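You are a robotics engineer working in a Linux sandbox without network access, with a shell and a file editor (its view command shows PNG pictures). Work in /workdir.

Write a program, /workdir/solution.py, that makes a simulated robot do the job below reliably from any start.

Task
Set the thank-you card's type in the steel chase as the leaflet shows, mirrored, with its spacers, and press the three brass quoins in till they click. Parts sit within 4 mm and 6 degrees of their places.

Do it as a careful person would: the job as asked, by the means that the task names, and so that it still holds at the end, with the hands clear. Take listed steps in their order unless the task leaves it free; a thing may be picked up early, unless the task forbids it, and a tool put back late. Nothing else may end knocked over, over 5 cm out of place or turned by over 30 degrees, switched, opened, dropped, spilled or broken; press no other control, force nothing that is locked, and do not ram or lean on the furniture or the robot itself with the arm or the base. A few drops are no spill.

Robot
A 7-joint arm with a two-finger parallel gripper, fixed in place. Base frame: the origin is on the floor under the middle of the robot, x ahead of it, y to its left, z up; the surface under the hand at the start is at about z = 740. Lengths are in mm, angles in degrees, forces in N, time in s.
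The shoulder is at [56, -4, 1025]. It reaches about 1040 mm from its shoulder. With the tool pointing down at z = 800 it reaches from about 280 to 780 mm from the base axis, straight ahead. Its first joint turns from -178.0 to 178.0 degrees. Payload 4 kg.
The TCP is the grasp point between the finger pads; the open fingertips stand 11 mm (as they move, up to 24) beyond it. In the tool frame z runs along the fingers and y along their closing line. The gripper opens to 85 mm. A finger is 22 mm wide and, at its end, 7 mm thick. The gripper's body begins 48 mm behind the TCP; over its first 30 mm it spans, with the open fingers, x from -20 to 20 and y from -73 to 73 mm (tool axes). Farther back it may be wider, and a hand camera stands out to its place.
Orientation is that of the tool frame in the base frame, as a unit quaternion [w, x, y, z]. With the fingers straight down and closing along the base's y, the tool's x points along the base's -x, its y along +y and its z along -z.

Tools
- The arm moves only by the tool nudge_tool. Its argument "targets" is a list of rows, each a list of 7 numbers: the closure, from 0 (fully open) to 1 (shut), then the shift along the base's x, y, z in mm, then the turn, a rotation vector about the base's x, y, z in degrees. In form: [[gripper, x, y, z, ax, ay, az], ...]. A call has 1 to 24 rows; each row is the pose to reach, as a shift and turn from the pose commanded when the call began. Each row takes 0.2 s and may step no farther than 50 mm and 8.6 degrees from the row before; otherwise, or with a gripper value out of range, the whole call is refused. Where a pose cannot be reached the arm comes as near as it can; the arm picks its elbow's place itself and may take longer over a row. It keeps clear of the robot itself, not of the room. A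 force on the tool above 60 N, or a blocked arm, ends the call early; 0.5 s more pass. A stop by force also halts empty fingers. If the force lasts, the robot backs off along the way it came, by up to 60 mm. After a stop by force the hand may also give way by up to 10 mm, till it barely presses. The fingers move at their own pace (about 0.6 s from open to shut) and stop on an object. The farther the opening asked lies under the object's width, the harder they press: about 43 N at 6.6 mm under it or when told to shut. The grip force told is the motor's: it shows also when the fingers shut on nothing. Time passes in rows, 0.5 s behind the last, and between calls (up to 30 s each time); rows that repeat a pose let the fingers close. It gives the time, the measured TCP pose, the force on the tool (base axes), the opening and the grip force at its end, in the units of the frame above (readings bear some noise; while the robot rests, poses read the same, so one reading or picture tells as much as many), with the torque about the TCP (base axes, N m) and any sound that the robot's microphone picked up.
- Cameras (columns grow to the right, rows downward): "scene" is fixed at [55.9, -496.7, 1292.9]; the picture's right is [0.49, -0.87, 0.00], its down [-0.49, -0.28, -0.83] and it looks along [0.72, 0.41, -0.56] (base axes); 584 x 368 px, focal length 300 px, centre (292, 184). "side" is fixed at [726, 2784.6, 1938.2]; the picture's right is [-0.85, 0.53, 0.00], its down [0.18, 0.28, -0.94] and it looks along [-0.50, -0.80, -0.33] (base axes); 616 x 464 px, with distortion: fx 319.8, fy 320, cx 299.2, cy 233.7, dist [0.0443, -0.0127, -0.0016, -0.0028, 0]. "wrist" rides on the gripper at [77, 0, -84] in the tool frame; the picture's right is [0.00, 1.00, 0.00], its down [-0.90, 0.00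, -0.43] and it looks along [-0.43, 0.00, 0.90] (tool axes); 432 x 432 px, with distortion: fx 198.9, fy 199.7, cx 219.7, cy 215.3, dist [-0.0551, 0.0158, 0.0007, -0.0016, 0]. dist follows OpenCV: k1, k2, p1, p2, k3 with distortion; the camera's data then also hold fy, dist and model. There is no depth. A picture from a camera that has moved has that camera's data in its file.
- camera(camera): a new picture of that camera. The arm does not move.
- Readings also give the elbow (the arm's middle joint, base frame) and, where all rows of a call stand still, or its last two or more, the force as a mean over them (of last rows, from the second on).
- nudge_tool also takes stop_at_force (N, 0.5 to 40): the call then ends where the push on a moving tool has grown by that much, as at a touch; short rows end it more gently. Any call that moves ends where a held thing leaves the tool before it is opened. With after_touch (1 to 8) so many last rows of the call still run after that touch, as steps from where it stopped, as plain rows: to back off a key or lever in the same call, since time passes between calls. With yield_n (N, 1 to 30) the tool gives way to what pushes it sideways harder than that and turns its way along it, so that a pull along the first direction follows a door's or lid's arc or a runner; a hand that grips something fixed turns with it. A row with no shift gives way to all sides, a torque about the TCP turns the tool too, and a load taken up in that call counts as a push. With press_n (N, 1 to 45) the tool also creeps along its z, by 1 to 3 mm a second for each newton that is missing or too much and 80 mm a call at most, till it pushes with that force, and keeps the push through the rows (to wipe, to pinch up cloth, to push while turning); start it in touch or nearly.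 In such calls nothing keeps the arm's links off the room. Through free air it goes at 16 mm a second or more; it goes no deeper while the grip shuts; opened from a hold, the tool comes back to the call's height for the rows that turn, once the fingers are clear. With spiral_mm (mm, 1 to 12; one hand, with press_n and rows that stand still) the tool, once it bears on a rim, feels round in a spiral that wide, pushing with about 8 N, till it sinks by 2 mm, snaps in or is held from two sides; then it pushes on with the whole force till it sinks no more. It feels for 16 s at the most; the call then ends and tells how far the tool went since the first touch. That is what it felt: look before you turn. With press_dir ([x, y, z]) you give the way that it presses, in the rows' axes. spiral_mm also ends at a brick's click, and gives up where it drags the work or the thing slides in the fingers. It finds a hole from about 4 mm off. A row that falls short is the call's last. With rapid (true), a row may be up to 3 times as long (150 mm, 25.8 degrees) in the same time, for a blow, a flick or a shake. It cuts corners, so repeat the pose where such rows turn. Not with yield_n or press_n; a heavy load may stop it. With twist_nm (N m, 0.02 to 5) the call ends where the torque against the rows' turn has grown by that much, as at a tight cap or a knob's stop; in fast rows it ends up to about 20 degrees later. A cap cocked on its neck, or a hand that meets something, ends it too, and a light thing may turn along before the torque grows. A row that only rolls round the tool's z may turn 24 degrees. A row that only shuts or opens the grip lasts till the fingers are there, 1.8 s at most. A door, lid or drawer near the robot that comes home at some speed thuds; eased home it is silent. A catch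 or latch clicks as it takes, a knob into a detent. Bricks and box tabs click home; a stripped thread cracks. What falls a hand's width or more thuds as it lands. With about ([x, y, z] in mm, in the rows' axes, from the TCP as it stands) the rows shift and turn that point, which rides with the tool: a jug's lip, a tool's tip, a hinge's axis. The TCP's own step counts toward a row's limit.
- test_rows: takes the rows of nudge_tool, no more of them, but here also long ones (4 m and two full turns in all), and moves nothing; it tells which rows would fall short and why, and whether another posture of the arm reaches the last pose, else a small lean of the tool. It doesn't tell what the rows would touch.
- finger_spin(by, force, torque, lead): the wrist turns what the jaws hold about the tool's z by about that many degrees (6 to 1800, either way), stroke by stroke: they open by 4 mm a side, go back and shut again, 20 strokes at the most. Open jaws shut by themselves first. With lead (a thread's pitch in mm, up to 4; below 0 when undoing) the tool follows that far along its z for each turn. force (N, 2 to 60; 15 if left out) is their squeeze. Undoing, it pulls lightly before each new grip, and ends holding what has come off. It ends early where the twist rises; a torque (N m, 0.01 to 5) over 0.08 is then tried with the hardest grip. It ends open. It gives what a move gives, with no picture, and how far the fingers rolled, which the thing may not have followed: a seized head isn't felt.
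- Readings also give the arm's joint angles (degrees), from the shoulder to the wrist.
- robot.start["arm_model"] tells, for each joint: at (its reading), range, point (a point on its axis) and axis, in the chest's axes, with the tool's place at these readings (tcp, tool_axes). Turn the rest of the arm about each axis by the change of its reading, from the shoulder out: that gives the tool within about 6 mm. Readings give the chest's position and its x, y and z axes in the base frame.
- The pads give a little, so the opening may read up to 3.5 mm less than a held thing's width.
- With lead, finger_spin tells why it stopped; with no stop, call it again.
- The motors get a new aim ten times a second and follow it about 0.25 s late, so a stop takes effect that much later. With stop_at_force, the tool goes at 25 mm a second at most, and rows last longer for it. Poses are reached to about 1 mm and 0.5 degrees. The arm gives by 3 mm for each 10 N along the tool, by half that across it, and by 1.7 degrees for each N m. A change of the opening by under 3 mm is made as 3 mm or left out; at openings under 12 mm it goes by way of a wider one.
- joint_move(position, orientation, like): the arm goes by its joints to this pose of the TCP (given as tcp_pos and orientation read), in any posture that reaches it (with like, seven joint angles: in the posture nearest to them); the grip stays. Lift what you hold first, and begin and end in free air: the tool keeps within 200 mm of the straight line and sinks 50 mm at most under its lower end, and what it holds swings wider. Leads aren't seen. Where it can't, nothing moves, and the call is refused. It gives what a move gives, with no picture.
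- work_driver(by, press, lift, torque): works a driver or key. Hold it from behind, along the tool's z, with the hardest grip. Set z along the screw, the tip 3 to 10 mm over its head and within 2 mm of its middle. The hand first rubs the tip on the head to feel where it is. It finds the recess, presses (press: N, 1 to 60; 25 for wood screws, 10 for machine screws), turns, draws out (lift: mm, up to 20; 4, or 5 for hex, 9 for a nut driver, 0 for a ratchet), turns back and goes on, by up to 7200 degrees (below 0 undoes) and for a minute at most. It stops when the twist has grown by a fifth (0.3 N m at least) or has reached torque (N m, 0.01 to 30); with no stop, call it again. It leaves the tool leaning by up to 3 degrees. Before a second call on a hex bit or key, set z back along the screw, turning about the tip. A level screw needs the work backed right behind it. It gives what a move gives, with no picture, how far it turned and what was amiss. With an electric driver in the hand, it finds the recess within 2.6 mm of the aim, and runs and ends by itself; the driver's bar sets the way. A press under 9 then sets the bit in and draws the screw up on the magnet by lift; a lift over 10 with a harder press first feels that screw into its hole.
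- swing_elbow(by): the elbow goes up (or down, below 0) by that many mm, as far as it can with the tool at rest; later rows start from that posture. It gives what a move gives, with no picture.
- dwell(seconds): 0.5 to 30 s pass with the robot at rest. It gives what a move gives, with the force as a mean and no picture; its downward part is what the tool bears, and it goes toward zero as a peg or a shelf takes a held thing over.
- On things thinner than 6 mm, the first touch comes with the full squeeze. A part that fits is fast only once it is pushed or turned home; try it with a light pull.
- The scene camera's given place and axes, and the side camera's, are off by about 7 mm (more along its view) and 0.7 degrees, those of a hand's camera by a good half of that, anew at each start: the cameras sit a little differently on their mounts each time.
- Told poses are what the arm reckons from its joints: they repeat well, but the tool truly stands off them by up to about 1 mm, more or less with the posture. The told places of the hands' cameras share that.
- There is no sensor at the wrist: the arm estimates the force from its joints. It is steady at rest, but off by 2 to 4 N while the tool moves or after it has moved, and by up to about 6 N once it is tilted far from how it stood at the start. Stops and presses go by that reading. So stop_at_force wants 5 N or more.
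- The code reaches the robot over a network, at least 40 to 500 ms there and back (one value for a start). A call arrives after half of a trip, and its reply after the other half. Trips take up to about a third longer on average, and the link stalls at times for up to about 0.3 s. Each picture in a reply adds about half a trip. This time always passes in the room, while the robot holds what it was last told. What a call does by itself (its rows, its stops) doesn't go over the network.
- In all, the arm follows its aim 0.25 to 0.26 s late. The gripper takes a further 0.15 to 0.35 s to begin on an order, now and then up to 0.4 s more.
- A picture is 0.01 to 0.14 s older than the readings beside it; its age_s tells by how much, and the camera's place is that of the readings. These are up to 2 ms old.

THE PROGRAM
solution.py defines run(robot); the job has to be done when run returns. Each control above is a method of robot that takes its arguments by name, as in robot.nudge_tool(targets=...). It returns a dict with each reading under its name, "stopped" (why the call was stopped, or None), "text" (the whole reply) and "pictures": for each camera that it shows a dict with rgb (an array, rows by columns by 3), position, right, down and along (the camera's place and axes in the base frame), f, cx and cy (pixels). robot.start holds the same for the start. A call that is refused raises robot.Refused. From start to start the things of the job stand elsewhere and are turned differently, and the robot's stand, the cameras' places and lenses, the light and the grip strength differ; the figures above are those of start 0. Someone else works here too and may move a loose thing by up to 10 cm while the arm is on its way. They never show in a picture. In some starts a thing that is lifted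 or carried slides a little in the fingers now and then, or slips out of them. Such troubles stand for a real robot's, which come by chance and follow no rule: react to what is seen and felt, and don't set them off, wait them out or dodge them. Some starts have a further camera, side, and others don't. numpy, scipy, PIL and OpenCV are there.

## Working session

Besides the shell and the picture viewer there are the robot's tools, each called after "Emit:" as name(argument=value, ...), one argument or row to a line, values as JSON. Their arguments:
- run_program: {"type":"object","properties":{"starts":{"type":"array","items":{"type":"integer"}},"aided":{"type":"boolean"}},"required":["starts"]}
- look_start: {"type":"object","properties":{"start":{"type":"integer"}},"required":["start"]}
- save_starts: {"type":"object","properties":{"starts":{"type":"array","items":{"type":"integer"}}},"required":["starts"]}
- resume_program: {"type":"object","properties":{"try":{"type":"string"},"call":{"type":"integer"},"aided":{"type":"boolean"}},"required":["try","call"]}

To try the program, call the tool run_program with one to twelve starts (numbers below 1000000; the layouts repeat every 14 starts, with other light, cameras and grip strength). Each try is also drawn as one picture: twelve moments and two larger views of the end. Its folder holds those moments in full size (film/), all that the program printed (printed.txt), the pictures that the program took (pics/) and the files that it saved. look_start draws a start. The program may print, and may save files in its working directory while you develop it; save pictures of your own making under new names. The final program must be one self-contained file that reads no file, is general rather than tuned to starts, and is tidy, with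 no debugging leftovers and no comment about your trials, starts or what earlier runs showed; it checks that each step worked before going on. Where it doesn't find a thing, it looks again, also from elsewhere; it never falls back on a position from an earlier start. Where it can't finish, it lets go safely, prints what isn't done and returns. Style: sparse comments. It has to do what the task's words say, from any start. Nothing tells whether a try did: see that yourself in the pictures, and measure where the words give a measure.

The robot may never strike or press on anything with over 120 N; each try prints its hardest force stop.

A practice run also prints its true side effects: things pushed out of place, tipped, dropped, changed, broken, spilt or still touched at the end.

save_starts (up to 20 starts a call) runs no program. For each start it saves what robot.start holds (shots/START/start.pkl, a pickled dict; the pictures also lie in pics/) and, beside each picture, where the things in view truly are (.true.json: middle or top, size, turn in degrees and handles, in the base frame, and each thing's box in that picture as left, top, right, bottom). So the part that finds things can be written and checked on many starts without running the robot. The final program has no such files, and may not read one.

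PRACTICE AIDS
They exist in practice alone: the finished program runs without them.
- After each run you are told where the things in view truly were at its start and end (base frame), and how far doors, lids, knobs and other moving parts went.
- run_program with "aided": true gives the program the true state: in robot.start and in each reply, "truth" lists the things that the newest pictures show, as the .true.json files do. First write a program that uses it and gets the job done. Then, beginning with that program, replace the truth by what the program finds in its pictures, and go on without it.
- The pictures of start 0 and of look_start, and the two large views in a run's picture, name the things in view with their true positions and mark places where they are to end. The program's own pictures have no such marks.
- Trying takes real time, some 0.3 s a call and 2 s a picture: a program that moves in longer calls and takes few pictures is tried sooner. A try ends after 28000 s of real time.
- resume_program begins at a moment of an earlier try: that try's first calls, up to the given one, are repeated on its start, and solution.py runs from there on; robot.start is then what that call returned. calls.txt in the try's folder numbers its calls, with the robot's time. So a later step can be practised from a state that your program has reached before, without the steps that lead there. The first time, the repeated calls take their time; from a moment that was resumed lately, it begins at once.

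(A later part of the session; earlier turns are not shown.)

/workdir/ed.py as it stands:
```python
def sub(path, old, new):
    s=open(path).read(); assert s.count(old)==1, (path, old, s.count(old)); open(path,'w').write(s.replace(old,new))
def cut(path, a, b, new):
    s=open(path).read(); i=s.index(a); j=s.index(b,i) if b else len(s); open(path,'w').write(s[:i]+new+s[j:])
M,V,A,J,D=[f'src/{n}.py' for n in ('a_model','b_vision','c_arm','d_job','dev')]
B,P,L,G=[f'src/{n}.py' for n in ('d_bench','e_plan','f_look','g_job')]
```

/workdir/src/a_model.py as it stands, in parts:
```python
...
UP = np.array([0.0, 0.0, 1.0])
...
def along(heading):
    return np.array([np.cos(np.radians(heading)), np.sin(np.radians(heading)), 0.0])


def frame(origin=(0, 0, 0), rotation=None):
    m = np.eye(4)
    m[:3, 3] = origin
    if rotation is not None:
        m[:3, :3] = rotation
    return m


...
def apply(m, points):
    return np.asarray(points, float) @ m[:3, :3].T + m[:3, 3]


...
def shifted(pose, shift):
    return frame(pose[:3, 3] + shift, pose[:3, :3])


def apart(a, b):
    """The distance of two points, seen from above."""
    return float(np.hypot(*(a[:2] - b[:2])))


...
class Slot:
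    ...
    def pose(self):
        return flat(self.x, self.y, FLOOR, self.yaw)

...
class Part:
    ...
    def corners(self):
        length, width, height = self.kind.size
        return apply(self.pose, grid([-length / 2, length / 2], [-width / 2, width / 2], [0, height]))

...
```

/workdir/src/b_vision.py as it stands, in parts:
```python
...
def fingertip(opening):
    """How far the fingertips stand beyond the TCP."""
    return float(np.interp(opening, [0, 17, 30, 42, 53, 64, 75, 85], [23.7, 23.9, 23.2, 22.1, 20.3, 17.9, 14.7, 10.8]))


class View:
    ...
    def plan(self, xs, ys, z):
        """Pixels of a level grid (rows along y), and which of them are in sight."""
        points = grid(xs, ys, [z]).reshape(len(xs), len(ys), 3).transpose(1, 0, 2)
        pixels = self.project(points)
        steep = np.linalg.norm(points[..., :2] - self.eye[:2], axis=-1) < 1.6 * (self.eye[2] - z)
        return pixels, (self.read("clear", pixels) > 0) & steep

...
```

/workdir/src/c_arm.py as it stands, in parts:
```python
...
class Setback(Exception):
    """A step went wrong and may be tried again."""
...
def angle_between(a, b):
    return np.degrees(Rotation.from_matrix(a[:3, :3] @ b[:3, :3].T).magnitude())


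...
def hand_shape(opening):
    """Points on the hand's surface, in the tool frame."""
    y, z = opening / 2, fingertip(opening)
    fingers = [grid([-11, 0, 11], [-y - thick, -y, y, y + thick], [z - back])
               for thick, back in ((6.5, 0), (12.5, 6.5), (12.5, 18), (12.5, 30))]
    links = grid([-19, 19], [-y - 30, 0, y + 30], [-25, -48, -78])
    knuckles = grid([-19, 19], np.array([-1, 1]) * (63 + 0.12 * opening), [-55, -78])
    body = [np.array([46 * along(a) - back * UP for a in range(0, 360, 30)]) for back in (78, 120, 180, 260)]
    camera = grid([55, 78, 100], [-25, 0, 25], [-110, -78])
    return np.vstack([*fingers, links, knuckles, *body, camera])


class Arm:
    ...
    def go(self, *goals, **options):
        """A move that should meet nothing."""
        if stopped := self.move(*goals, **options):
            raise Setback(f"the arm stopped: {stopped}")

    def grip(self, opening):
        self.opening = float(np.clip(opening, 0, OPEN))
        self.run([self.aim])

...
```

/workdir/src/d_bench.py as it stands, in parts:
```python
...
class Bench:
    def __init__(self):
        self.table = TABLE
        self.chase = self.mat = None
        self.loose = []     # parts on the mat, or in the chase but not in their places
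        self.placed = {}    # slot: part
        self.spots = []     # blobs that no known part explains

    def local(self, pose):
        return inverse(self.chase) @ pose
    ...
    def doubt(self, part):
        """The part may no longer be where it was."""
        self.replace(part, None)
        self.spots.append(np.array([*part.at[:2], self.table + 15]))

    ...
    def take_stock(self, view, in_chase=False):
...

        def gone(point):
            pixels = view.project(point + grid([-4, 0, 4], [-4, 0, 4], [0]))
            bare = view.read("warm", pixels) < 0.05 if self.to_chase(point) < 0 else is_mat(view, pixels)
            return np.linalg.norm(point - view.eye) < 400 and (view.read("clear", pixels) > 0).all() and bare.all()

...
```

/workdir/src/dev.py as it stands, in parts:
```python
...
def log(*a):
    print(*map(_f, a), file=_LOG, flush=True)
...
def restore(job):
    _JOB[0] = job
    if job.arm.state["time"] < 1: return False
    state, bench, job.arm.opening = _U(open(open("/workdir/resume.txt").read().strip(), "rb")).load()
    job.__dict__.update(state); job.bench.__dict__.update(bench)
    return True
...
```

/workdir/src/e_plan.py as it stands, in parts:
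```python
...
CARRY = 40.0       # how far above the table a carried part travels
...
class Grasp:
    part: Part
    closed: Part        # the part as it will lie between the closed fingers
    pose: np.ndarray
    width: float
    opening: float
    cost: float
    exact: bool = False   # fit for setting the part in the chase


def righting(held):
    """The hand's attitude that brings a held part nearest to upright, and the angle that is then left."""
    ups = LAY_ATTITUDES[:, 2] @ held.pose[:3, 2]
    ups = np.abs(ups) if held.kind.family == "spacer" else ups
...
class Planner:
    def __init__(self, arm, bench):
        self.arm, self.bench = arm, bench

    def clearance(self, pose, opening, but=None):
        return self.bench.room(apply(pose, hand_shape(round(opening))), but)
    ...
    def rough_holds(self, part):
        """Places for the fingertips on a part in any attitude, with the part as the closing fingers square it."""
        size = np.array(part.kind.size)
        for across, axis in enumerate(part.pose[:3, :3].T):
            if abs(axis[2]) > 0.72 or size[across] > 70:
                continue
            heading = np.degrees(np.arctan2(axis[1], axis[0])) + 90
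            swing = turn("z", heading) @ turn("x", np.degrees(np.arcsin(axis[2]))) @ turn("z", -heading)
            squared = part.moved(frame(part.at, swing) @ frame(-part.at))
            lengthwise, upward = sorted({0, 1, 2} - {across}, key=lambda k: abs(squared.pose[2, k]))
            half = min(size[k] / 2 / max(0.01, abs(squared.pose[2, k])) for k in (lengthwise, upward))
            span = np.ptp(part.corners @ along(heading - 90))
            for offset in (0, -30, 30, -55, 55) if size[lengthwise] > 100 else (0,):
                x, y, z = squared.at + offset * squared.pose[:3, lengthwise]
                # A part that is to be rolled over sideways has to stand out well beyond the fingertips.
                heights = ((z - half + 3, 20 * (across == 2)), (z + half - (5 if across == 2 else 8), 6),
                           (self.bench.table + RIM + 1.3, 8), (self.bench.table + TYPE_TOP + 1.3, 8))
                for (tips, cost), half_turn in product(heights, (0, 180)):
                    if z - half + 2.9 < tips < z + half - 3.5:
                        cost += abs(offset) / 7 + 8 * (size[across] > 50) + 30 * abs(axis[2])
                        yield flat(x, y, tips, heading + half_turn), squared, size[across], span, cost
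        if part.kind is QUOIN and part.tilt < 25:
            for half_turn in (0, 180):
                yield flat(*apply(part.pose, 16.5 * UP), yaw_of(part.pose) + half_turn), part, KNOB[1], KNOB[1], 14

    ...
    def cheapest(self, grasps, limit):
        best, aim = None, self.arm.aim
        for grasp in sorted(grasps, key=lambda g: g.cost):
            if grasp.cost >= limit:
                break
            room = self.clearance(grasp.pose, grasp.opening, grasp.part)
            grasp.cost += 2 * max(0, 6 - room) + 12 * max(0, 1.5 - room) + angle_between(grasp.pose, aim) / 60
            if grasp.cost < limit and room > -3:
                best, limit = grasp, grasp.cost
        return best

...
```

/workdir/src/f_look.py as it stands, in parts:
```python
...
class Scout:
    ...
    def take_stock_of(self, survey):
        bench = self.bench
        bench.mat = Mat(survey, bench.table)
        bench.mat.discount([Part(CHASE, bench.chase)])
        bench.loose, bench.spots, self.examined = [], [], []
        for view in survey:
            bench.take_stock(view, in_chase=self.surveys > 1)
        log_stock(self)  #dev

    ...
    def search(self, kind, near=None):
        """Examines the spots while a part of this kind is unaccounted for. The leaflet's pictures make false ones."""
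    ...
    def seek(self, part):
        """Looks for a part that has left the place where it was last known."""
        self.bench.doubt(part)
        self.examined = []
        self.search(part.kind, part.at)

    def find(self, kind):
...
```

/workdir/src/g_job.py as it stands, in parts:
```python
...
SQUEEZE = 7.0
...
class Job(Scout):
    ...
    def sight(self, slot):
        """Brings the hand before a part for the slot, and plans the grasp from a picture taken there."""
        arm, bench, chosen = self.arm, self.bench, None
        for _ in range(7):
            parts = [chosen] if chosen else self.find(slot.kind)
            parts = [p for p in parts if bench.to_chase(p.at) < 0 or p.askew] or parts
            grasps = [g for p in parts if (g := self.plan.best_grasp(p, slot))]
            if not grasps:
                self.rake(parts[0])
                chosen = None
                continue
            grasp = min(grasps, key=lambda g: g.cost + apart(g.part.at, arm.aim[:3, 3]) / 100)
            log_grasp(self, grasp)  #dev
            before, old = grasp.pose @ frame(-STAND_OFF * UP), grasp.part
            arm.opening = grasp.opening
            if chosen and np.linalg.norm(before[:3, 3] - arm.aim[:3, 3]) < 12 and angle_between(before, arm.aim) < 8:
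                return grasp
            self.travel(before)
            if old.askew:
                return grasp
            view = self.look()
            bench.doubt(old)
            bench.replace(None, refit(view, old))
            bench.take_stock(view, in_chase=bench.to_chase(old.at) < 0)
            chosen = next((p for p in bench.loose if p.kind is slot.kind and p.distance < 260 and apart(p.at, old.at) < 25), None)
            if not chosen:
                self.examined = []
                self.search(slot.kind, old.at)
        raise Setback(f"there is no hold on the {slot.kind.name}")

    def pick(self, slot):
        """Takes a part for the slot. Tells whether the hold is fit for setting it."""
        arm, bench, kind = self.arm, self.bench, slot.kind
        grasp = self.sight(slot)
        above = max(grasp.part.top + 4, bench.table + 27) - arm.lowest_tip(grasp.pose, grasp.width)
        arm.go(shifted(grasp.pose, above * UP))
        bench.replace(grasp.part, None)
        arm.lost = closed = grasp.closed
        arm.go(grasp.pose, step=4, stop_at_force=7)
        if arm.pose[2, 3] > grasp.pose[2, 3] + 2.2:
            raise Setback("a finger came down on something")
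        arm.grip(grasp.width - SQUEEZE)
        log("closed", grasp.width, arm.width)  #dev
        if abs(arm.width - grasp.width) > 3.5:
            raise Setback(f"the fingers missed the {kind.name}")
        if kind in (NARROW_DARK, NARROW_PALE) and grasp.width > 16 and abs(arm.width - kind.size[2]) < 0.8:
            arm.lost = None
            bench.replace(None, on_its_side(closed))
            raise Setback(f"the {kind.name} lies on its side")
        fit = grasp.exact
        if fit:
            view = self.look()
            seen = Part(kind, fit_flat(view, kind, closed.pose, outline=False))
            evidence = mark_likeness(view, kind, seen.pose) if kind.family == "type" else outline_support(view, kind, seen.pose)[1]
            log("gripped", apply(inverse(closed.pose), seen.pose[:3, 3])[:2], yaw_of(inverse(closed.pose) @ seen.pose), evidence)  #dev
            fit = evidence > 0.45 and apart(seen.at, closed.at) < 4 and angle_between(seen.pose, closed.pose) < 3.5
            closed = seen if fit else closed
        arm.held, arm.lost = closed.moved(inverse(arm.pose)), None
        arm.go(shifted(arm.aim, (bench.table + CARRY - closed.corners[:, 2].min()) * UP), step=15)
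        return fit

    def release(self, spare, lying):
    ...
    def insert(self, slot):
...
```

```bash
cd /workdir && cp -r src src_v2 && cat > /tmp/e1.py <<'EOF'
import sys; sys.path.insert(0,'/workdir')
from ed import *
sub(B,'''        self.spots = []     # blobs that no known part explains
''','''        self.spots = []     # blobs that no known part explains
        self.refuted = []   # sightings that a closer look or the fingers did not bear out
''')
sub(B,'''        def gone(point):
''','''        # A tilted part can look flat from one side: first try to shift it anyway, then look for its true attitude.
        for part in list(found):
            doubts = sum(p.kind is part.kind and apart(p.at, part.at) < 8 for p in self.refuted)
            part.askew = doubts > 1
            if doubts > 2:
                found.remove(part)
                spots.append(part.at)

        def gone(point):
''')
sub(L,'''        bench.loose, bench.spots, self.examined = [], [], []
''','''        bench.loose, bench.spots, bench.refuted, self.examined = [], [], [], []
''')
sub(L,'''        self.bench.doubt(part)
        self.examined = []
''','''        self.bench.doubt(part)
        self.bench.refuted.append(part)
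        self.examined = []
''')
sub(G,'''            if not chosen:
                self.examined = []
                self.search(slot.kind, old.at)
''','''            if not chosen:
                self.seek(old)
''')
sub(G,'''        arm.lost = closed = grasp.closed
        arm.go(grasp.pose, step=4, stop_at_force=7)
''','''        arm.lost = closed = grasp.closed
        self.plan.tried.append(grasp)
        arm.go(grasp.pose, step=4, stop_at_force=7)
''')
sub(G,'''        arm.grip(grasp.width - SQUEEZE)
        log("closed", grasp.width, arm.width)  #dev
        if abs(arm.width - grasp.width) > 3.5:
            raise Setback(f"the fingers missed the {kind.name}")
''','''        widths = [grasp.width, *([*kind.size, kind.height] if grasp.part.askew else [])]
        arm.grip(min(widths) - SQUEEZE)
        log("closed", grasp.width, arm.width)  #dev
        if min(abs(arm.width - width) for width in widths) > 3.5:
            raise Setback(f"the fingers missed the {kind.name}")
''')
sub(G,'''        arm.go(shifted(arm.aim, (bench.table + CARRY - closed.corners[:, 2].min()) * UP), step=15)
        return fit
''','''        arm.go(shifted(arm.aim, max(15, bench.table + CARRY - closed.corners[:, 2].min()) * UP), step=15)
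        self.plan.tried, bench.refuted = [], []
        return fit
''')
sub(P,'''        self.arm, self.bench = arm, bench
''','''        self.arm, self.bench = arm, bench
        self.tried = []   # the grasps since a part was last lifted
''')
sub(P,'''            grasp.cost += 2 * max(0, 6 - room) + 12 * max(0, 1.5 - room) + angle_between(grasp.pose, aim) / 60
''','''            grasp.cost += 2 * max(0, 6 - room) + 12 * max(0, 1.5 - room) + angle_between(grasp.pose, aim) / 60
            grasp.cost += 30 * sum(grasp.resembles(other) for other in self.tried)
''')
sub(P,'''    exact: bool = False   # fit for setting the part in the chase
''','''    exact: bool = False   # fit for setting the part in the chase

    def resembles(self, other):
        tips = [apply(g.pose, fingertip(g.width) * UP) for g in (self, other)]
        return apart(*tips) < 20 and abs(self.pose[:3, 1] @ other.pose[:3, 1]) > 0.8
''')
sub(P,'''            span = np.ptp(part.corners @ along(heading - 90))
''','''            raised = (part.kind.height - size[2]) * (across == 2)
            span = np.ptp(part.corners @ along(heading - 90)) + raised
''')
sub(P,'''                x, y, z = squared.at + offset * squared.pose[:3, lengthwise]
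''','''                x, y, z = squared.at + offset * squared.pose[:3, lengthwise] + raised / 2 * squared.pose[:3, 2]
''')
sub(P,'''squared, size[across], span, cost
''','''squared, size[across] + raised, span, cost
''')
EOF
python3 /tmp/e1.py && sed -n 1,330p src/b_vision.py
```

```text
# ---------------------------------------------------------------- seeing

DEBUG = {}  #dev
CAMERA_AT = np.array([76.85, 0.0, -85.4])
CAMERA_AXES = (turn("y", -25.48) @ turn("z", 90)).T   # rows: the picture's right, down and ahead in the tool frame


def fingertip(opening):
    """How far the fingertips stand beyond the TCP."""
    return float(np.interp(opening, [0, 17, 30, 42, 53, 64, 75, 85], [23.7, 23.9, 23.2, 22.1, 20.3, 17.9, 14.7, 10.8]))


class View:
    """A wrist picture. Colour ratios against the green mat tell things apart; plain mixes locate their edges."""

    def __init__(self, picture, opening, mount):
        self.picture = picture
        r, g, b = cv2.split(cv2.GaussianBlur(picture["rgb"].astype(np.float32), (0, 0), 0.6))
        total = r + g + b + 30
        red, yellow = (r - g) / total, (g - b) / total
        mat = (red < -0.035) & (yellow > -0.005) & (yellow < 0.08) & (total > 200)
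        red0, yellow0 = (np.median(red[mat]), np.median(yellow[mat])) if mat.sum() > 2000 else (-0.075, 0.025)
        red, yellow = red - np.float32(red0), yellow - np.float32(yellow0)
        self.channel = {"red": red, "yellow": yellow, "warm": red + yellow / 2}
        mixes = {"light": 0.3 * total, "pale wood": r - b / 2, "dark wood": r - g, "brass": r - b, "green": g}
        self.channel.update({name: mix / np.median(total[:250]) for name, mix in mixes.items()})
        self.remount(mount)
        self.clear = self.not_hidden_by_hand(opening, mount)

    def not_hidden_by_hand(self, opening, mount):
        clear = np.ones(self.picture["rgb"].shape[:2], np.uint8)
        y, z = opening / 2, fingertip(opening)
        finger = 11, [(y, z), (y + 7, z), (y + 14, z - 12), (y, z - 38), (y + 14, z - 38)]
        links = 16, [(y - 1, z - 36), (y + 25, z - 36), (y + 60, z - 55), (5, -55), (90, -55)]
        for half, outline in (finger, links):
            for side in (-1, 1):
                corners = np.array([(x, side * v, w) for x in (-half, half) for v, w in outline])
                pixels = self.pixel((corners - CAMERA_AT) @ CAMERA_AXES.T - mount[:3])
                cv2.fillConvexPoly(clear, cv2.convexHull(np.int32(pixels.round())), 0)
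        clear[int(0.8 * len(clear)):] = 0
        margin = 9 if mount.any() else 17
        clear = cv2.erode(clear, np.ones((margin, margin), np.uint8))
        clear[:3], clear[:, :3], clear[:, -3:] = 0, 0, 0
        return clear

    def cover(self, parts, margin=2):
        """A mask of the pixels that these parts take up."""
        mask = np.zeros_like(self.clear)
        for part in parts:
            x, y = np.array(part.kind.size[:2]) / 2 + margin
            corners = apply(part.pose, grid([-x, x], [-y, y], [-margin, part.kind.height]))
            cv2.fillConvexPoly(mask, cv2.convexHull(np.int32(self.project(corners).round())), 1)
        return mask

    def hide(self, part):
        self.clear &= 1 - self.cover([part], 3)

    def placement(self, mount):
        p = self.picture
        axes = np.array([p["right"], p["down"], p["along"]])
        return p["position"] + mount[:3] @ axes, Rotation.from_rotvec(mount[3:], degrees=True).as_matrix() @ axes

    def remount(self, mount):
        self.eye, self.axes = self.placement(mount)

    def pixel(self, local):
        p = self.picture
        depth = np.maximum(local[..., 2], 1)
        x, y = np.clip(local[..., 0] / depth, -2, 2), np.clip(local[..., 1] / depth, -2, 2)
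        k1, k2, p1, p2, k3 = p.get("dist", np.zeros(5))
        r2 = x * x + y * y
        radial = 1 + r2 * (k1 + r2 * (k2 + r2 * k3))
        u = x * radial + 2 * p1 * x * y + p2 * (r2 + 2 * x * x)
        v = y * radial + 2 * p2 * x * y + p1 * (r2 + 2 * y * y)
        return np.stack([p["f"] * u + p["cx"], p.get("fy", p["f"]) * v + p["cy"]], -1)

    def project(self, points, mount=None):
        eye, axes = (self.eye, self.axes) if mount is None else self.placement(mount)
        return self.pixel((points - eye) @ axes.T)

    def read(self, name, pixels):
        uv = pixels.astype(np.float32).reshape(len(pixels), -1, 2)
        image, how = (self.clear, cv2.INTER_NEAREST) if name == "clear" else (self.channel[name], cv2.INTER_LINEAR)
        return cv2.remap(image, uv[..., 0], uv[..., 1], how).reshape(pixels.shape[:-1])

    def sees(self, points, cover=None):
        uv = np.clip(np.int32(self.project(points).round()), 0, np.array(self.clear.shape[::-1]) - 1)
        return (self.clear if cover is None else self.clear & (1 - cover))[uv[..., 1], uv[..., 0]] > 0

    def pixel_size(self, point):
        return np.linalg.norm(point - self.eye) / self.picture["f"]

    def plan(self, xs, ys, z):
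        """Pixels of a level grid (rows along y), and which of them are in sight."""
        points = grid(xs, ys, [z]).reshape(len(xs), len(ys), 3).transpose(1, 0, 2)
        pixels = self.project(points)
        steep = np.linalg.norm(points[..., :2] - self.eye[:2], axis=-1) < 1.6 * (self.eye[2] - z)
        return pixels, (self.read("clear", pixels) > 0) & steep

    def match(self, edges, pose, name, reach):
        """Looks across each edge point for the steepest fall of a channel."""
        points = apply(pose, edges[:, :3])
        at = self.project(points)
        tangent = self.project(points + edges[:, 3:6] @ pose[:3, :3].T) - at
        tangent /= np.linalg.norm(tangent, axis=1, keepdims=True) + 1e-9
        normal = tangent[:, ::-1] * [1, -1]
        normal *= np.sign(((self.project(points + edges[:, 6:9] @ pose[:3, :3].T) - at) * normal).sum(1))[:, None]
        steps = np.arange(-reach - 1.5, reach + 1.6, 0.5)
        line = at[:, None] + steps[:, None] * normal[:, None]
        profile = sum(self.read(name, line + k * tangent[:, None]) for k in (-1, 0, 1)) / 3
        fall = (profile[:, :-4] + profile[:, 1:-3] - profile[:, 3:-1] - profile[:, 4:]) / 2
        steps = steps[2:-2]
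        best = 1 + np.argmax(fall[:, 1:-1] * (1 - 0.3 * (steps[1:-1] / reach) ** 2), 1)
        a, b, c = (fall[np.arange(len(at)), best + k] for k in (-1, 0, 1))
        offset = steps[best] + 0.5 * np.clip((a - c) / np.minimum(2 * (a - 2 * b + c), -1e-9), -1, 1)
        seen = self.read("clear", at) > 0
        return Match(self, edges[:, :3], at + offset[:, None] * normal, normal, offset, seen, seen & (b > 0.014))


@dataclass
class Match:
    view: View
    points: np.ndarray
    pixels: np.ndarray
    normals: np.ndarray
    offsets: np.ndarray
    seen: np.ndarray
    found: np.ndarray

    def errors(self, pose, mount=None):
        k = self.found
        return ((self.view.project(apply(pose, self.points[k]), mount) - self.pixels[k]) * self.normals[k]).sum(1)

    def hits(self, tolerance=1.2):
        return self.found & (np.abs(self.offsets) < tolerance)


def edge_points(a, b, normal, step):
    """Rows of point, tangent and the direction in which the channel falls."""
    length = np.linalg.norm(b - a)
    tangent = (b - a) / length
    margin = min(2.0, length / 2)
    spots = np.linspace(margin, length - margin, max(1, int(round((length - 2 * margin) / step)) + 1))
    return np.hstack([a + spots[:, None] * tangent, np.tile([*tangent, *normal], (len(spots), 1))])


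def polygon_edges(outline, z, step, outward=True):
    corners = np.array([(x, y, z) for x, y in outline], float)
    sign = np.sign(cv2.contourArea(np.float32(corners[:, :2]), True)) * (1 if outward else -1)
    return np.vstack([edge_points(a, b, sign * np.cross(b - a, UP) / np.linalg.norm(b - a), step)
                      for a, b in zip(corners, np.roll(corners, -1, 0)) if np.linalg.norm(b - a) > 2.5])


@lru_cache(None)
def face_edges(kind):
    length, width, height = kind.size
    corners = np.array([(x, y, height) for x, y in rectangle(length, width)])
    return np.vstack([edge_points(a, b, np.cross(b - a, UP) / np.linalg.norm(b - a), 2 + np.linalg.norm(b - a) / 50)
                      for a, b in zip(corners, np.roll(corners, -1, 0))])


@lru_cache(None)
def mark_edges(kind):
    return np.vstack([polygon_edges(m, kind.mark_height, 2.5, i > 0) for i, m in enumerate(kind.marks)])


def mark_channel(kind):
    return "green" if kind.name == "heart" else kind.stuff


def fit(match_all, pose_of, start, reaches, prior):
    """Alternates between finding edges and moving the model onto them."""
    values = np.array(start, float)
    for reach in reaches:
        matches = match_all(pose_of(values), reach)
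        for _ in range(3):
            def errors(v):
                pose = pose_of(v)
                return np.concatenate([m.errors(pose) for m in matches])
            e = errors(values)
            if len(e) < 8:
                return values
            slope = np.stack([(errors(values + d) - e) / 0.05 for d in 0.05 * np.eye(len(values))], 1)
            weighted = slope.T / (1 + (3 * e / reach) ** 2)
            values -= np.linalg.solve(weighted @ slope + np.diag(prior), weighted @ e + prior * (values - start))
    return values


def side_shows(view, pose, edges, height):
    """Whether the wall under each edge of a top face is in sight."""
    to_eye = apply(inverse(pose), view.eye) - edges[:, :3]
    return height * (to_eye * edges[:, 6:]).sum(1) * view.picture["f"] / (to_eye ** 2).sum(1) > 1


def match_face(view, kind, pose, reach):
    edges = face_edges(kind)
    shaded = side_shows(view, pose, edges, kind.size[2]) & (kind.stuff == "dark wood")
    plain = "dark wood" if kind.stuff == "dark wood" else "pale wood"
    return [view.match(edges[k], pose, name, reach) for k, name in ((~shaded, plain), (shaded, "light")) if k.any()]


def match_part(view, kind, pose, reach, outline=True):
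    matches = match_face(view, kind, pose, reach) if outline or kind.family != "type" else []
    if kind.marks:
        edges = mark_edges(kind).copy()
        if kind.family == "type":
            # A glyph's flank is as dark as its face, so towards the camera it ends at its foot.
            edges[((apply(inverse(pose), view.eye) - edges[:, :3]) * edges[:, 6:]).sum(1) < 0, 2] = kind.size[2]
        matches.append(view.match(edges, pose, mark_channel(kind), reach))
    return matches


def fit_flat(view, kind, pose, reaches=(3, 2, 1.5), outline=True):
    def pose_of(v):
        return pose @ flat(v[0], v[1], 0, v[2])
    return pose_of(fit(lambda p, reach: match_part(view, kind, p, reach, outline), pose_of, np.zeros(3), reaches,
                       np.full(3, 0.02)))


def draw(polygons, half, step, yaw=0.0):
    """Polygons as a soft mask on a square grid round the origin (rows along y)."""
    n = 2 * int(half / step) + 1
    image = np.zeros((4 * n, 4 * n), np.float32)
    for i, polygon in enumerate(polygons):
        corners = np.array(polygon) @ turn("z", yaw)[:2, :2].T * 4 / step + 2 * n - 0.5
        cv2.fillPoly(image, [np.int32(corners.round())], float(i == 0))
    return cv2.resize(image, (n, n), interpolation=cv2.INTER_AREA)


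def mark_likeness(view, kind, pose):
    length, width, height = kind.size
    points = grid(np.arange(1 - length / 2, length / 2 - 0.5), np.arange(1 - width / 2, width / 2 - 0.5), [height])
    to_eye = apply(inverse(pose), view.eye) - points
    on_mark = np.float32(points + to_eye / to_eye[:, 2:] * (kind.mark_height - height) + 40)
    mark = cv2.GaussianBlur(draw(kind.marks, 40, 1.0), (0, 0), 0.4 + 0.8 * view.pixel_size(pose[:3, 3]))
    wanted = cv2.remap(mark, on_mark[:, :1], on_mark[:, 1:2], cv2.INTER_LINEAR).ravel()
    pixels = view.project(apply(pose, points))
    seen = view.read("clear", pixels) > 0
    if seen.mean() < 0.3:
        return 0.0
    values = view.read("yellow" if kind is QUOIN else mark_channel(kind), pixels)[seen]
    if values.std() < 0.008 or wanted[seen].std() < 0.05:
        return 0.0
    return -float(np.corrcoef(values, wanted[seen])[0, 1])


def wood_share(view, kind, pose, any_wood=False):
    """How much of a spacer's face has its colour. In shadow, pale wood comes close to dark."""
    length, width, height = kind.size
    points = grid(np.linspace(4 - length / 2, length / 2 - 4, 30), np.linspace(4 - width / 2, width / 2 - 4, 4), [height])
    pixels = view.project(apply(pose, points))
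    pixels = pixels[view.read("clear", pixels) > 0]
    if len(pixels) < 20:
        return 0.0
    yellow = np.median(view.read("yellow", pixels))
    fits = np.interp(yellow, [0, 0.018], [0, 1]) if kind.stuff == "pale wood" else np.interp(yellow, [0.018, 0.035], [1, 0])
    return float(max(fits, any_wood) * (view.read("warm", pixels) > 0.07).mean())


def outline_support(view, kind, pose):
    """The share of the face's outline that is in sight, and how much of that shows as an edge; the ends count extra."""
    matches = match_face(view, kind, pose, 2)
    tolerance = max(1.0, 0.9 / view.pixel_size(pose[:3, 3]))
    hits, seen, x = (np.concatenate(c) for c in zip(*[(m.hits(tolerance), m.seen, m.points[:, 0]) for m in matches]))
    support = hits.sum() / max(1, seen.sum())
    if kind.family == "spacer":
        ends = [seen & (side * x > kind.size[0] / 2 - 0.1) for side in (-1, 1)]
        ends = [hits[end].mean() for end in ends if end.sum() > 2]
        support = 0.65 * support + 0.35 * (np.mean(ends) if ends else 0)
    return seen.mean(), support


def judge(view, kind, pose):
    """From 0 to 1: how well the picture bears out this part lying free at this pose."""
    seen, support = outline_support(view, kind, pose)
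    if seen < 0.7:
        return 0.0
    if kind.marks:
        return mark_likeness(view, kind, pose) * min(1.0, 0.4 + 0.75 * support)
    return wood_share(view, kind, pose) * support


def refit(view, part, reaches=(7, 4, 2, 1.5)):
    """A known part as this view shows it, or None if it is not about where it was. Glare may hide its colour."""
    kind = part.kind
    poses = [fit_flat(view, kind, part.pose @ flat(0, 0, 0, a), reaches) for a in range(0, kind.period, 180)]
    likeness, pose = max(((mark_likeness(view, kind, p) if kind.family == "type" else 1, p) for p in poses),
                         key=lambda trial: trial[0])
    seen, support = outline_support(view, kind, pose)
    log("   refit", kind.name, apply(inverse(part.pose), pose[:3, 3])[:2], yaw_of(inverse(part.pose) @ pose), seen, support, likeness)  #dev
    return Part(kind, pose, 1.0) if seen > 0.5 and support > 0.7 and likeness > 0.55 else None


def edge_support(view, kind, pose, direction):
    """How much of the face's edge towards a direction shows as an edge."""
    matches = match_face(view, kind, pose, 2)
    hits, seen, points = (np.concatenate(c) for c in zip(*[(m.hits(), m.seen, m.points) for m in matches]))
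    reach = points @ np.round(direction @ pose[:3, :3])
    edge = seen & (reach > reach.max() - 0.1)
    return hits[edge].mean() if edge.sum() > 2 else 0.0


def amid_mat(view, part):
    length, width, _ = part.kind.size
    ring = polygon_edges(rectangle(length + 16, width + 16), 0, 5)[:, :3]
    pixels = np.array([view.project(apply(part.pose, ring + z * UP)) for z in (0, part.kind.height)])
    seen = (view.read("clear", pixels) > 0).all(0)
    return seen.any() and is_mat(view, pixels).any(0)[seen].mean() > 0.55


@lru_cache(4096)
def template(kind, yaw, step, lean):
    """The part's face from above and the area to compare; lean is how far its raised mark appears shifted."""
    length, width = kind.size[:2]
    half = np.hypot(length + 9, width + 9) / 2
    face = draw([rectangle(length, width)], half, step, yaw)
    if kind.marks:
        shift = turn("z", -yaw)[:2, :2] @ lean
        face *= 1 - draw([np.array(m) + shift for m in kind.marks], half, step, yaw)
    return cv2.GaussianBlur(face, (0, 0), 0.7), np.uint8(draw([rectangle(length + 9, width + 9)], half, step, yaw) > 0.5)


def guess(view, kind, centre, span, yaws, base):
    """The best correlation with the part within span of centre, and the pose there."""
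    step, top = 1.5 if kind.marks else 2.0, base + kind.size[2]
    lean = tuple(np.round((centre - view.eye[:2]) * (kind.height - kind.size[2]) / (view.eye[2] - top) * (kind is QUOIN)))
    n = len(template(kind, 0, step, lean)[0]) // 2
    xs, ys = (c + step * np.arange(-n - int(s / step), n + int(s / step) + 1) for c, s in zip(centre, span))
    pixels, seen = view.plan(xs, ys, top)
    image = view.read(mark_channel(kind), pixels)
```

```bash
cd /workdir && cat > /tmp/e2.py <<'EOF'
import sys; sys.path.insert(0,'/workdir')
from ed import *
sub(G,'''                self.seek(old)
''','''                bench.refuted.append(old)
                self.examined = []
                self.search(slot.kind, old.at)
''')
sub(G,'''            raise Setback(f"the fingers missed the {kind.name}")
''','''            raise Setback(f"the fingers missed the {kind.name}")
        if grasp.exact:
            self.plan.tried = []
''')
sub(P,'''# the grasps since a part was last lifted''','''# grasps that have come to nothing''')
sub(A,'''    """Points on the hand's surface, in the tool frame."""''','''    """Points on the hand's surface and between its fingertips, in the tool frame."""''')
sub(A,'''    return np.vstack([*fingers, links, knuckles, *body, camera])''','''    return np.vstack([*fingers, z * UP, links, knuckles, *body, camera])''')
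EOF
python3 /tmp/e2.py && sed -n 330,650p src/b_vision.py
```

```text
    image = view.read(mark_channel(kind), pixels)
    image[~seen] = image.mean()
    best = (-np.inf, flat(*centre, base, 0))
    for yaw in yaws:
        face, area = template(kind, int(yaw) % kind.period, step, lean)
        answer = np.nan_to_num(cv2.matchTemplate(image, face, cv2.TM_CCOEFF_NORMED, mask=area), posinf=0, neginf=0)
        _, value, _, (i, j) = cv2.minMaxLoc(answer)
        if value > best[0]:
            best = (value, flat(xs[i + n], ys[j + n], base, yaw))
    return best


def sighted(view, kind, pose):
    pose = fit_flat(view, kind, pose)
    return Part(kind, pose, judge(view, kind, pose), np.linalg.norm(view.eye - pose[:3, 3]))


def identify(view, spots, base):
    """The part that best explains a blob, given as the x and y of its cells."""
    _, sides, angle = cv2.minAreaRect(np.float32(spots))
    long, short = max(sides), min(sides)
    angle += 90 * (sides[1] > sides[0])
    middle, span = (spots.min(0) + spots.max(0)) / 2, np.ptp(spots, axis=0) / 2
    trials = []
    if long > 90:
        yaws = 2 * round(angle / 2) + np.arange(-4, 5, 2) if short < 48 else np.arange(0, 180, 4)
        trials += [(k, guess(view, k, middle, span, yaws, base)[1]) for k in SPACERS]
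    if long <= 90 or short > 30 or long > 185:
        small = [(k, *guess(view, k, middle, np.maximum(span - 8, 10), range(0, k.period, 10), base))
                 for k in (*TYPE.values(), QUOIN)]
        trials += [(k, pose) for k, _, pose in sorted(small, key=lambda s: -s[1])[:3]]
    return max((sighted(view, kind, pose) for kind, pose in trials), key=lambda p: p.score)


def find_parts(view, base, allowed, known, on_mat=True):
    """The upright parts that a view shows at one height, and the middles of the blobs that it leaves unexplained."""
    step = 2.0
    reach = 1.6 * (view.eye[2] - base)
    xs, ys = (np.arange(c - reach, c + reach, step) for c in view.eye[:2])
    pixels, seen = view.plan(xs, ys, base + 15)
    cells = np.stack([*np.meshgrid(xs, ys), np.full(seen.shape, base + 15)], -1)
    mask = np.uint8(seen & (view.read("red", pixels) > 0.055 if on_mat else view.read("warm", pixels) > 0.07))
    disc = cv2.getStructuringElement(cv2.MORPH_ELLIPSE, (5, 5))
    mask = cv2.morphologyEx(cv2.morphologyEx(mask, cv2.MORPH_OPEN, np.ones((2, 2), np.uint8)), cv2.MORPH_CLOSE, disc)
    behind = view.eye + (cells - view.eye) * (view.eye[2] - base) / (view.eye[2] - base - 15)
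    mask[mask > 0] = allowed(cells[mask > 0]) & allowed(behind[mask > 0])
    parts, unexplained = [], []
    for _ in range(3):
        mask = cv2.morphologyEx(mask, cv2.MORPH_OPEN, disc)
        count, labels = cv2.connectedComponents(mask)
        for label in range(1, count):
            blob = labels == label
            spots = cells[blob]
            mask[blob] = 0
            if not 400 < len(spots) * step ** 2 < 20000:
                continue
            again = [sighted(view, p.kind, p.pose) for p in known if p.score > 0.85 and p.gap_to(spots.mean(0)) < 0]
            part = again[0] if again and again[0].score > 0.85 else identify(view, spots[:, :2], base)
            if part.score > 0.77 and (not on_mat or amid_mat(view, part)) and all(p.gap_to(part.at) > 3 for p in parts):
                parts.append(part)
                mask[blob] = part.gap_to(spots) > 6
            elif not parts or min(p.gap_to(spots.mean(0)) for p in parts) > 15:
                unexplained.append(spots.mean(0))
    return parts, unexplained


SIGHTINGS = np.array([along(a)[:2] for a in range(0, 360, 10)])


def silhouette(view, spot, known):
    """How far the blob at a spot reaches in each of the SIGHTINGS, and in which of them nothing hides its edge."""
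    blocked = view.cover(known) | (1 - view.clear)
    mask = np.uint8(view.channel["warm"] > 0.07) & (1 - blocked)
    mask = cv2.morphologyEx(mask, cv2.MORPH_OPEN, np.ones((3, 3), np.uint8))
    _, labels = cv2.connectedComponents(cv2.dilate(mask, np.ones((3, 3), np.uint8)))
    near = cv2.circle(np.zeros_like(mask), np.int32(view.project(spot)).tolist(), 28, 1, -1) & mask
    if near.sum() < 80:
        return None
    pixels = np.argwhere((labels == np.bincount(labels[near > 0]).argmax()) & (mask > 0))[:, ::-1]
    reach = pixels @ SIGHTINGS.T
    u, v = pixels[reach.argmax(0)].T
    return view, pixels, reach.max(0), cv2.dilate(blocked, np.ones((7, 7), np.uint8))[v, u] == 0


def mark_contrast(view, kind, pose):
    """How much the glyph or knob stands out from its face, or None where that face is turned away."""
    length, width, height = kind.size
    to_eye = apply(inverse(pose), view.eye) - height * UP
    points = grid(np.arange(2 - length / 2, length / 2 - 1.5), np.arange(2 - width / 2, width / 2 - 1.5), [height])
    if to_eye[2] < 0.25 * np.linalg.norm(to_eye) or view.sees(apply(pose, points)).mean() < 0.8:
        return None
    on_mark = draw(kind.marks, 40, 1.0)[np.int32(points[:, 1] + 40.5), np.int32(points[:, 0] + 40.5)] > 0.9
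    yellow = view.read("yellow", view.project(apply(pose, points)))
    return 1 - yellow[on_mark].mean() / max(0.03, np.percentile(yellow[~on_mark], 75))


def fit_box(shapes, kind, start, level):
    """The misfit and the pose of a box whose corners reach as far as the silhouettes do, which blur rounds off a little."""
    centred = frame(-kind.size[2] / 2 * UP)
    corners = Part(kind, centred).corners

    def pose_of(v):
        z, ax, ay = (0, 0, 0) if level else v[4:]
        return frame(start[:3, 3] + [v[0], v[1], z], Rotation.from_rotvec([ax, ay, v[2]], degrees=True).as_matrix() @ start[:3, :3])

    def errors(v):
        points = apply(pose_of(v), corners)
        beyond = [((view.project(points) @ SIGHTINGS.T).max(0) + v[3] - reach, free) for view, _, reach, free in shapes]
        return np.concatenate([np.where(free, e, np.minimum(e, e / 20)) for e, free in beyond] + [[6 * (v[3] + 0.6)]])

    result = least_squares(errors, np.zeros(4 if level else 7), loss="soft_l1", max_nfev=25)
    return np.abs(result.fun).mean(), pose_of(result.x) @ centred, result.x[3]


def locate(views, spot, kinds, known, levels):
    """A part in any attitude. Lying flat on one of the levels is likelier than leaning on something."""
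    shapes = [shape for view in views if (shape := silhouette(view, spot, known))]
    if len(shapes) < 2:
        return None
    middle = least_squares(lambda p: np.concatenate([v.project(p) - px.mean(0) for v, px, _, _ in shapes]), spot).x
    fits = []
    for kind, attitude, yaw in product(kinds, (np.eye(3), turn("x", 90), turn("y", 90)), range(0, 180, 45)):
        height = np.abs(attitude[2]) @ kind.size
        for level in (*levels, None) if height < 100 else ():
            start = frame(middle if level is None else [*middle[:2], level + height / 2], turn("z", yaw) @ attitude)
            misfit, pose, bloat = fit_box(shapes, kind, start, level is not None)
            fits.append((misfit if level else 0.1 + 1.2 * misfit, kind, pose, level, bloat))
    misfit, kind, pose, *_ = min(fits, key=lambda f: f[0])
    log("   locate", len(shapes), [f"{f[1].name[:6]} {f[0]:.2f} lv{f[3] and round(f[3])} t{Part(f[1], f[2]).tilt:.0f} b{f[4]:.1f};" for f in {(round(f[0], 2), f[3]): f for f in sorted(fits, key=lambda f: f[0])}.values()][:5])  #dev
    if misfit > 2:
        return None
    return facing(views, kind, pose)


def facing(views, kind, pose):
    """Of the ways in which a part fills a box, the one that shows its glyph or knob where the views do."""
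    middle = frame(kind.size[2] / 2 * UP)
    poses = [pose @ middle @ frame(rotation=turn("x", a) @ turn("z", b)) @ inverse(middle) for a in (0, 180) for b in (0, 180)]

    def credit(pose):
        contrasts = [c for view in views if kind.marks and (c := mark_contrast(view, kind, pose)) is not None]
        log("   contrast", pose[:3, 2], contrasts or "")  #dev
        return max(contrasts, default=0.35) + 0.01 * pose[2, 2]

    return Part(kind, max(poses, key=credit), askew=True)


def relief(views, xs, ys, zs):
    """How well the views agree that wood or brass lies at each height (first axis) over each place."""
    layers = []
    for z in zs:
        total = squares = count = warm = 0
        for view in views:
            pixels, seen = view.plan(xs, ys, z)
            grain = np.log(view.read("light", pixels) + 0.01)
            grain -= cv2.GaussianBlur(grain, (0, 0), 2)
            grain *= seen / np.sqrt(cv2.blur(grain * grain, (5, 5)) + 1e-5)
            total, squares, count = total + grain, squares + grain * grain, count + seen
            warm = warm + seen * cv2.dilate(np.uint8(view.read("warm", pixels) > 0.07), np.ones((7, 7), np.uint8))
        agreement = cv2.blur((total * total - squares) / np.maximum(count * (count - 1), 4), (5, 5))
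        layers.append(agreement * (warm >= count))
    return np.array(layers)


def locate_on_top(views, spot, kinds, known_top):
    """A part lying on others, which colour does not tell from them: its face stands above the known heights."""
    step, span = 1.5, np.arange(-165, 165, 1.5)
    xs, ys = spot[0] + span, spot[1] + span
    cells = np.stack([*np.meshgrid(xs, ys), np.zeros((len(ys), len(xs)))], -1)
    known = known_top(cells)
    zs = known.min() + np.arange(10, 78, step)
    volume = relief(views, xs, ys, zs)
    above = zs[:, None, None] > known + 4
    quality, height = (volume * above).max(0), zs[(volume * above).argmax(0)]
    smooth = np.abs(height - cv2.medianBlur(np.float32(height), 5)) < 2
    raised = np.float32(np.clip(6 * (quality - np.maximum((volume * ~above).max(0), 0.25)), 0, 1) * smooth)
    DEBUG.update(raised=raised, height=height, quality=quality, known=known)  #dev
    best = (0, None)
    for kind, attitude in product(kinds, (np.eye(3), turn("x", 90), turn("y", 90))):
        length, width, depth = np.abs(attitude) @ kind.size
        for yaw in range(0, 180, 3 if length > 100 else 6) if depth < 45 else ():
            face = draw([rectangle(length + 3, width + 3)], length / 2 + 20, step, yaw)
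            answer = cv2.filter2D(raised - 0.35, -1, face, borderType=cv2.BORDER_CONSTANT)
            _, value, _, (i, j) = cv2.minMaxLoc(answer)
            if value > best[0] and value > 0.15 * face.sum():
                best = (value, (kind, attitude, flat(xs[i], ys[j], 0, yaw), value / face.sum()))
    if best[1] is None:
        return None
    kind, attitude, footprint, share = best[1]
    length, width, depth = np.abs(attitude) @ kind.size
    local = apply(inverse(footprint), cells)
    on_face = (gap_to_box(local, (length / 2, width / 2)) < 0) & (raised > 0.5)
    (x, y, _), z = local[on_face].T, height[on_face]
    top, *slopes = least_squares(lambda v: np.append(v[0] + v[1] * x + v[2] * y - z, 20 * v[1:]), [np.median(z), 0, 0],
                                 loss="cauchy", f_scale=1.5).x
    lean = Rotation.from_rotvec(np.arctan([slopes[1], -slopes[0], 0])).as_matrix()
    pose = footprint @ frame(top * UP, lean) @ frame(-depth / 2 * UP, attitude) @ frame(-kind.size[2] / 2 * UP)
    log("   on top", kind.name, length, width, share, footprint[:2, 3], yaw_of(footprint), top, slopes)  #dev
    return facing(views, kind, pose)


CHASE_OUTLINE = polygon_edges(rectangle(2 * OUTER[0], 2 * OUTER[1]), RIM, 5)
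CHASE_POCKET = polygon_edges(POCKET, RIM, 4, outward=False)


def match_chase(view, pose, reach, filled=()):
    """The outline against the mat, and the pocket's rim where its dark wall shows."""
    eye = apply(inverse(pose), view.eye)
    outline = CHASE_OUTLINE[~side_shows(view, pose, CHASE_OUTLINE, RIM)]
    bare = ((eye - CHASE_POCKET[:, :3]) * CHASE_POCKET[:, 6:]).sum(1) > 0.12 * eye[2]
    for slot in filled:
        bare &= Part(slot.kind, slot.pose).gap_to(CHASE_POCKET[:, :3]) > 8
    matches = [view.match(outline, pose, "red", reach)]
    if bare.any():
        matches.append(view.match(CHASE_POCKET[bare], pose, "light", reach))
    return matches


def share_found(matches):
    return sum(m.hits().sum() for m in matches) / max(30, sum(m.seen.sum() for m in matches))


def fit_chase(view, pose, filled, reaches=(4, 2, 1.5), trust=6.0):
    def pose_of(v):
        return pose @ flat(v[0], v[1], 0, v[2])
    pose = pose_of(fit(lambda p, reach: match_chase(view, p, reach, filled), pose_of, np.zeros(3), reaches,
                       np.full(3, trust)))
    return pose, share_found(match_chase(view, pose, 2, filled))


def is_mat(view, pixels):
    return (view.read("red", pixels) < 0.028) & (view.read("yellow", pixels) > -0.035)


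def search_chase(views, table):
    """The pose, but for a half turn, at which a steel frame lies within mat."""
    step = 4.0
    xs, ys = np.arange(120, 1000, step), np.arange(-800, 800, step)
    votes, count = np.zeros((2, len(ys), len(xs)), np.float32), 0
    for view in views:
        pixels, seen = view.plan(xs, ys, table + RIM)
        red, yellow = view.read("red", pixels), view.read("yellow", pixels)
        votes += seen * np.array([(red > 0.028) & (red < 0.1) & (yellow < -0.02), is_mat(view, pixels)])
        count = count + seen
    steel, mat = np.float32(votes / np.maximum(count, 1))
    best = (-np.inf, None)
    for yaw in range(0, 180, 3):
        outer = draw([rectangle(2 * OUTER[0], 2 * OUTER[1])], 190, step, yaw)
        walls = outer - draw([rectangle(2 * OUTER[0] - 36, 2 * OUTER[1] - 36)], 190, step, yaw)
        ring = draw([rectangle(2 * OUTER[0] + 36, 2 * OUTER[1] + 36)], 190, step, yaw) - outer
        answer = (cv2.matchTemplate(steel - mat, walls / walls.sum(), cv2.TM_CCORR)
                  + cv2.matchTemplate(mat - steel, ring / ring.sum(), cv2.TM_CCORR))
        _, value, _, (i, j) = cv2.minMaxLoc(answer)
        if value > best[0]:
            best = (value, flat(xs[i + len(ring) // 2], ys[j + len(ring) // 2], table, yaw))
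    return best[1] if best[0] > 0.8 else None


def calibrate(views, chase, mount, table=None, reaches=(9, 6, 3, 2, 1.5)):
    """Finds how the camera sits on its mount, and the chase, from views of the empty chase."""
    values = np.array([*chase[:3, 3], yaw_of(chase), *mount])
    expected = np.array([0, 0, chase[2, 3] if table is None else table, 0, 0, 0, 0, 0, 0, 0])
    weights = np.array([0, 0, 0.3 if table is None else 100, 0, 0.3, 0.3, 0.3, 2, 2, 2])
    for reach in (*reaches, None):
        for view in views:
            view.remount(values[4:])
        matches = [m for view in views for m in match_chase(view, flat(*values[:4]), reach or 2)]
        if reach:
            def errors(v):
                return np.concatenate([m.errors(flat(*v[:4]), v[4:]) for m in matches])
            def weighted(v, w=1 / np.hypot(1, 3 * errors(values) / reach)):
                return np.concatenate([w * errors(v), weights * (v - expected)])
            values = least_squares(weighted, values, x_scale="jac").x
    return flat(*values[:4]), values[4:], share_found(matches)


class Mat:
    """A map of the cutting mat. Whatever wide area at the back never shows as mat counts as something tall."""
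    STEP = 4.0
    XS, YS = np.arange(60, 1240, STEP), np.arange(-960, 960, STEP)
    CELLS = grid(XS, YS, [0]).reshape(len(XS), -1, 3).transpose(1, 0, 2)

    def __init__(self, views, table):
        self.table = table
        self.free = np.zeros(self.CELLS.shape[:2], bool)
        for view in views:
            self.add(view)
        _, labels, stats, _ = cv2.connectedComponentsWithStats(np.uint8(self.free))
        self.free = labels == 1 + np.argmax(stats[1:, cv2.CC_STAT_AREA])
        hull = cv2.convexHull(cv2.findNonZero(np.uint8(self.free)))
        self.inside = self.depth(cv2.fillConvexPoly(np.zeros(labels.shape, np.uint8), hull, 1))
        x, y, _, rows = cv2.boundingRect(hull)
        self.back = np.zeros_like(self.free)
        self.back[y:y + rows, x + int(250 / self.STEP):] = True
        self.to_tall = None

    def add(self, view):
        pixels, seen = view.plan(self.XS, self.YS, self.table)
        self.free |= cv2.morphologyEx(np.uint8(seen & is_mat(view, pixels)), cv2.MORPH_OPEN, np.ones((3, 3), np.uint8)) > 0

    def depth(self, mask):
        return cv2.distanceTransform(np.uint8(mask), cv2.DIST_L2, 5) * self.STEP

    def discount(self, low_things):
        for thing in low_things:
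            near = np.abs(self.CELLS - thing.at)[..., :2].max(-1) < max(thing.kind.size)
            self.free[near] |= thing.gap_to(self.CELLS[near]) < 8
        tall = cv2.morphologyEx(np.uint8(~self.free & self.back), cv2.MORPH_OPEN,
                                cv2.getStructuringElement(cv2.MORPH_ELLIPSE, (13, 13)))
        self.to_tall = self.depth(1 - tall) - self.depth(tall)

    def read(self, layer, points):
        i, j = (np.clip(np.int32((points[..., k] - axis[0]) / self.STEP + 0.5), 0, len(axis) - 1)
                for k, axis in enumerate((self.XS, self.YS)))
        return layer[j, i]

    def holds(self, points):
        return (self.read(self.inside, points) > 8) & (self.read(self.to_tall, points) > -35)
```

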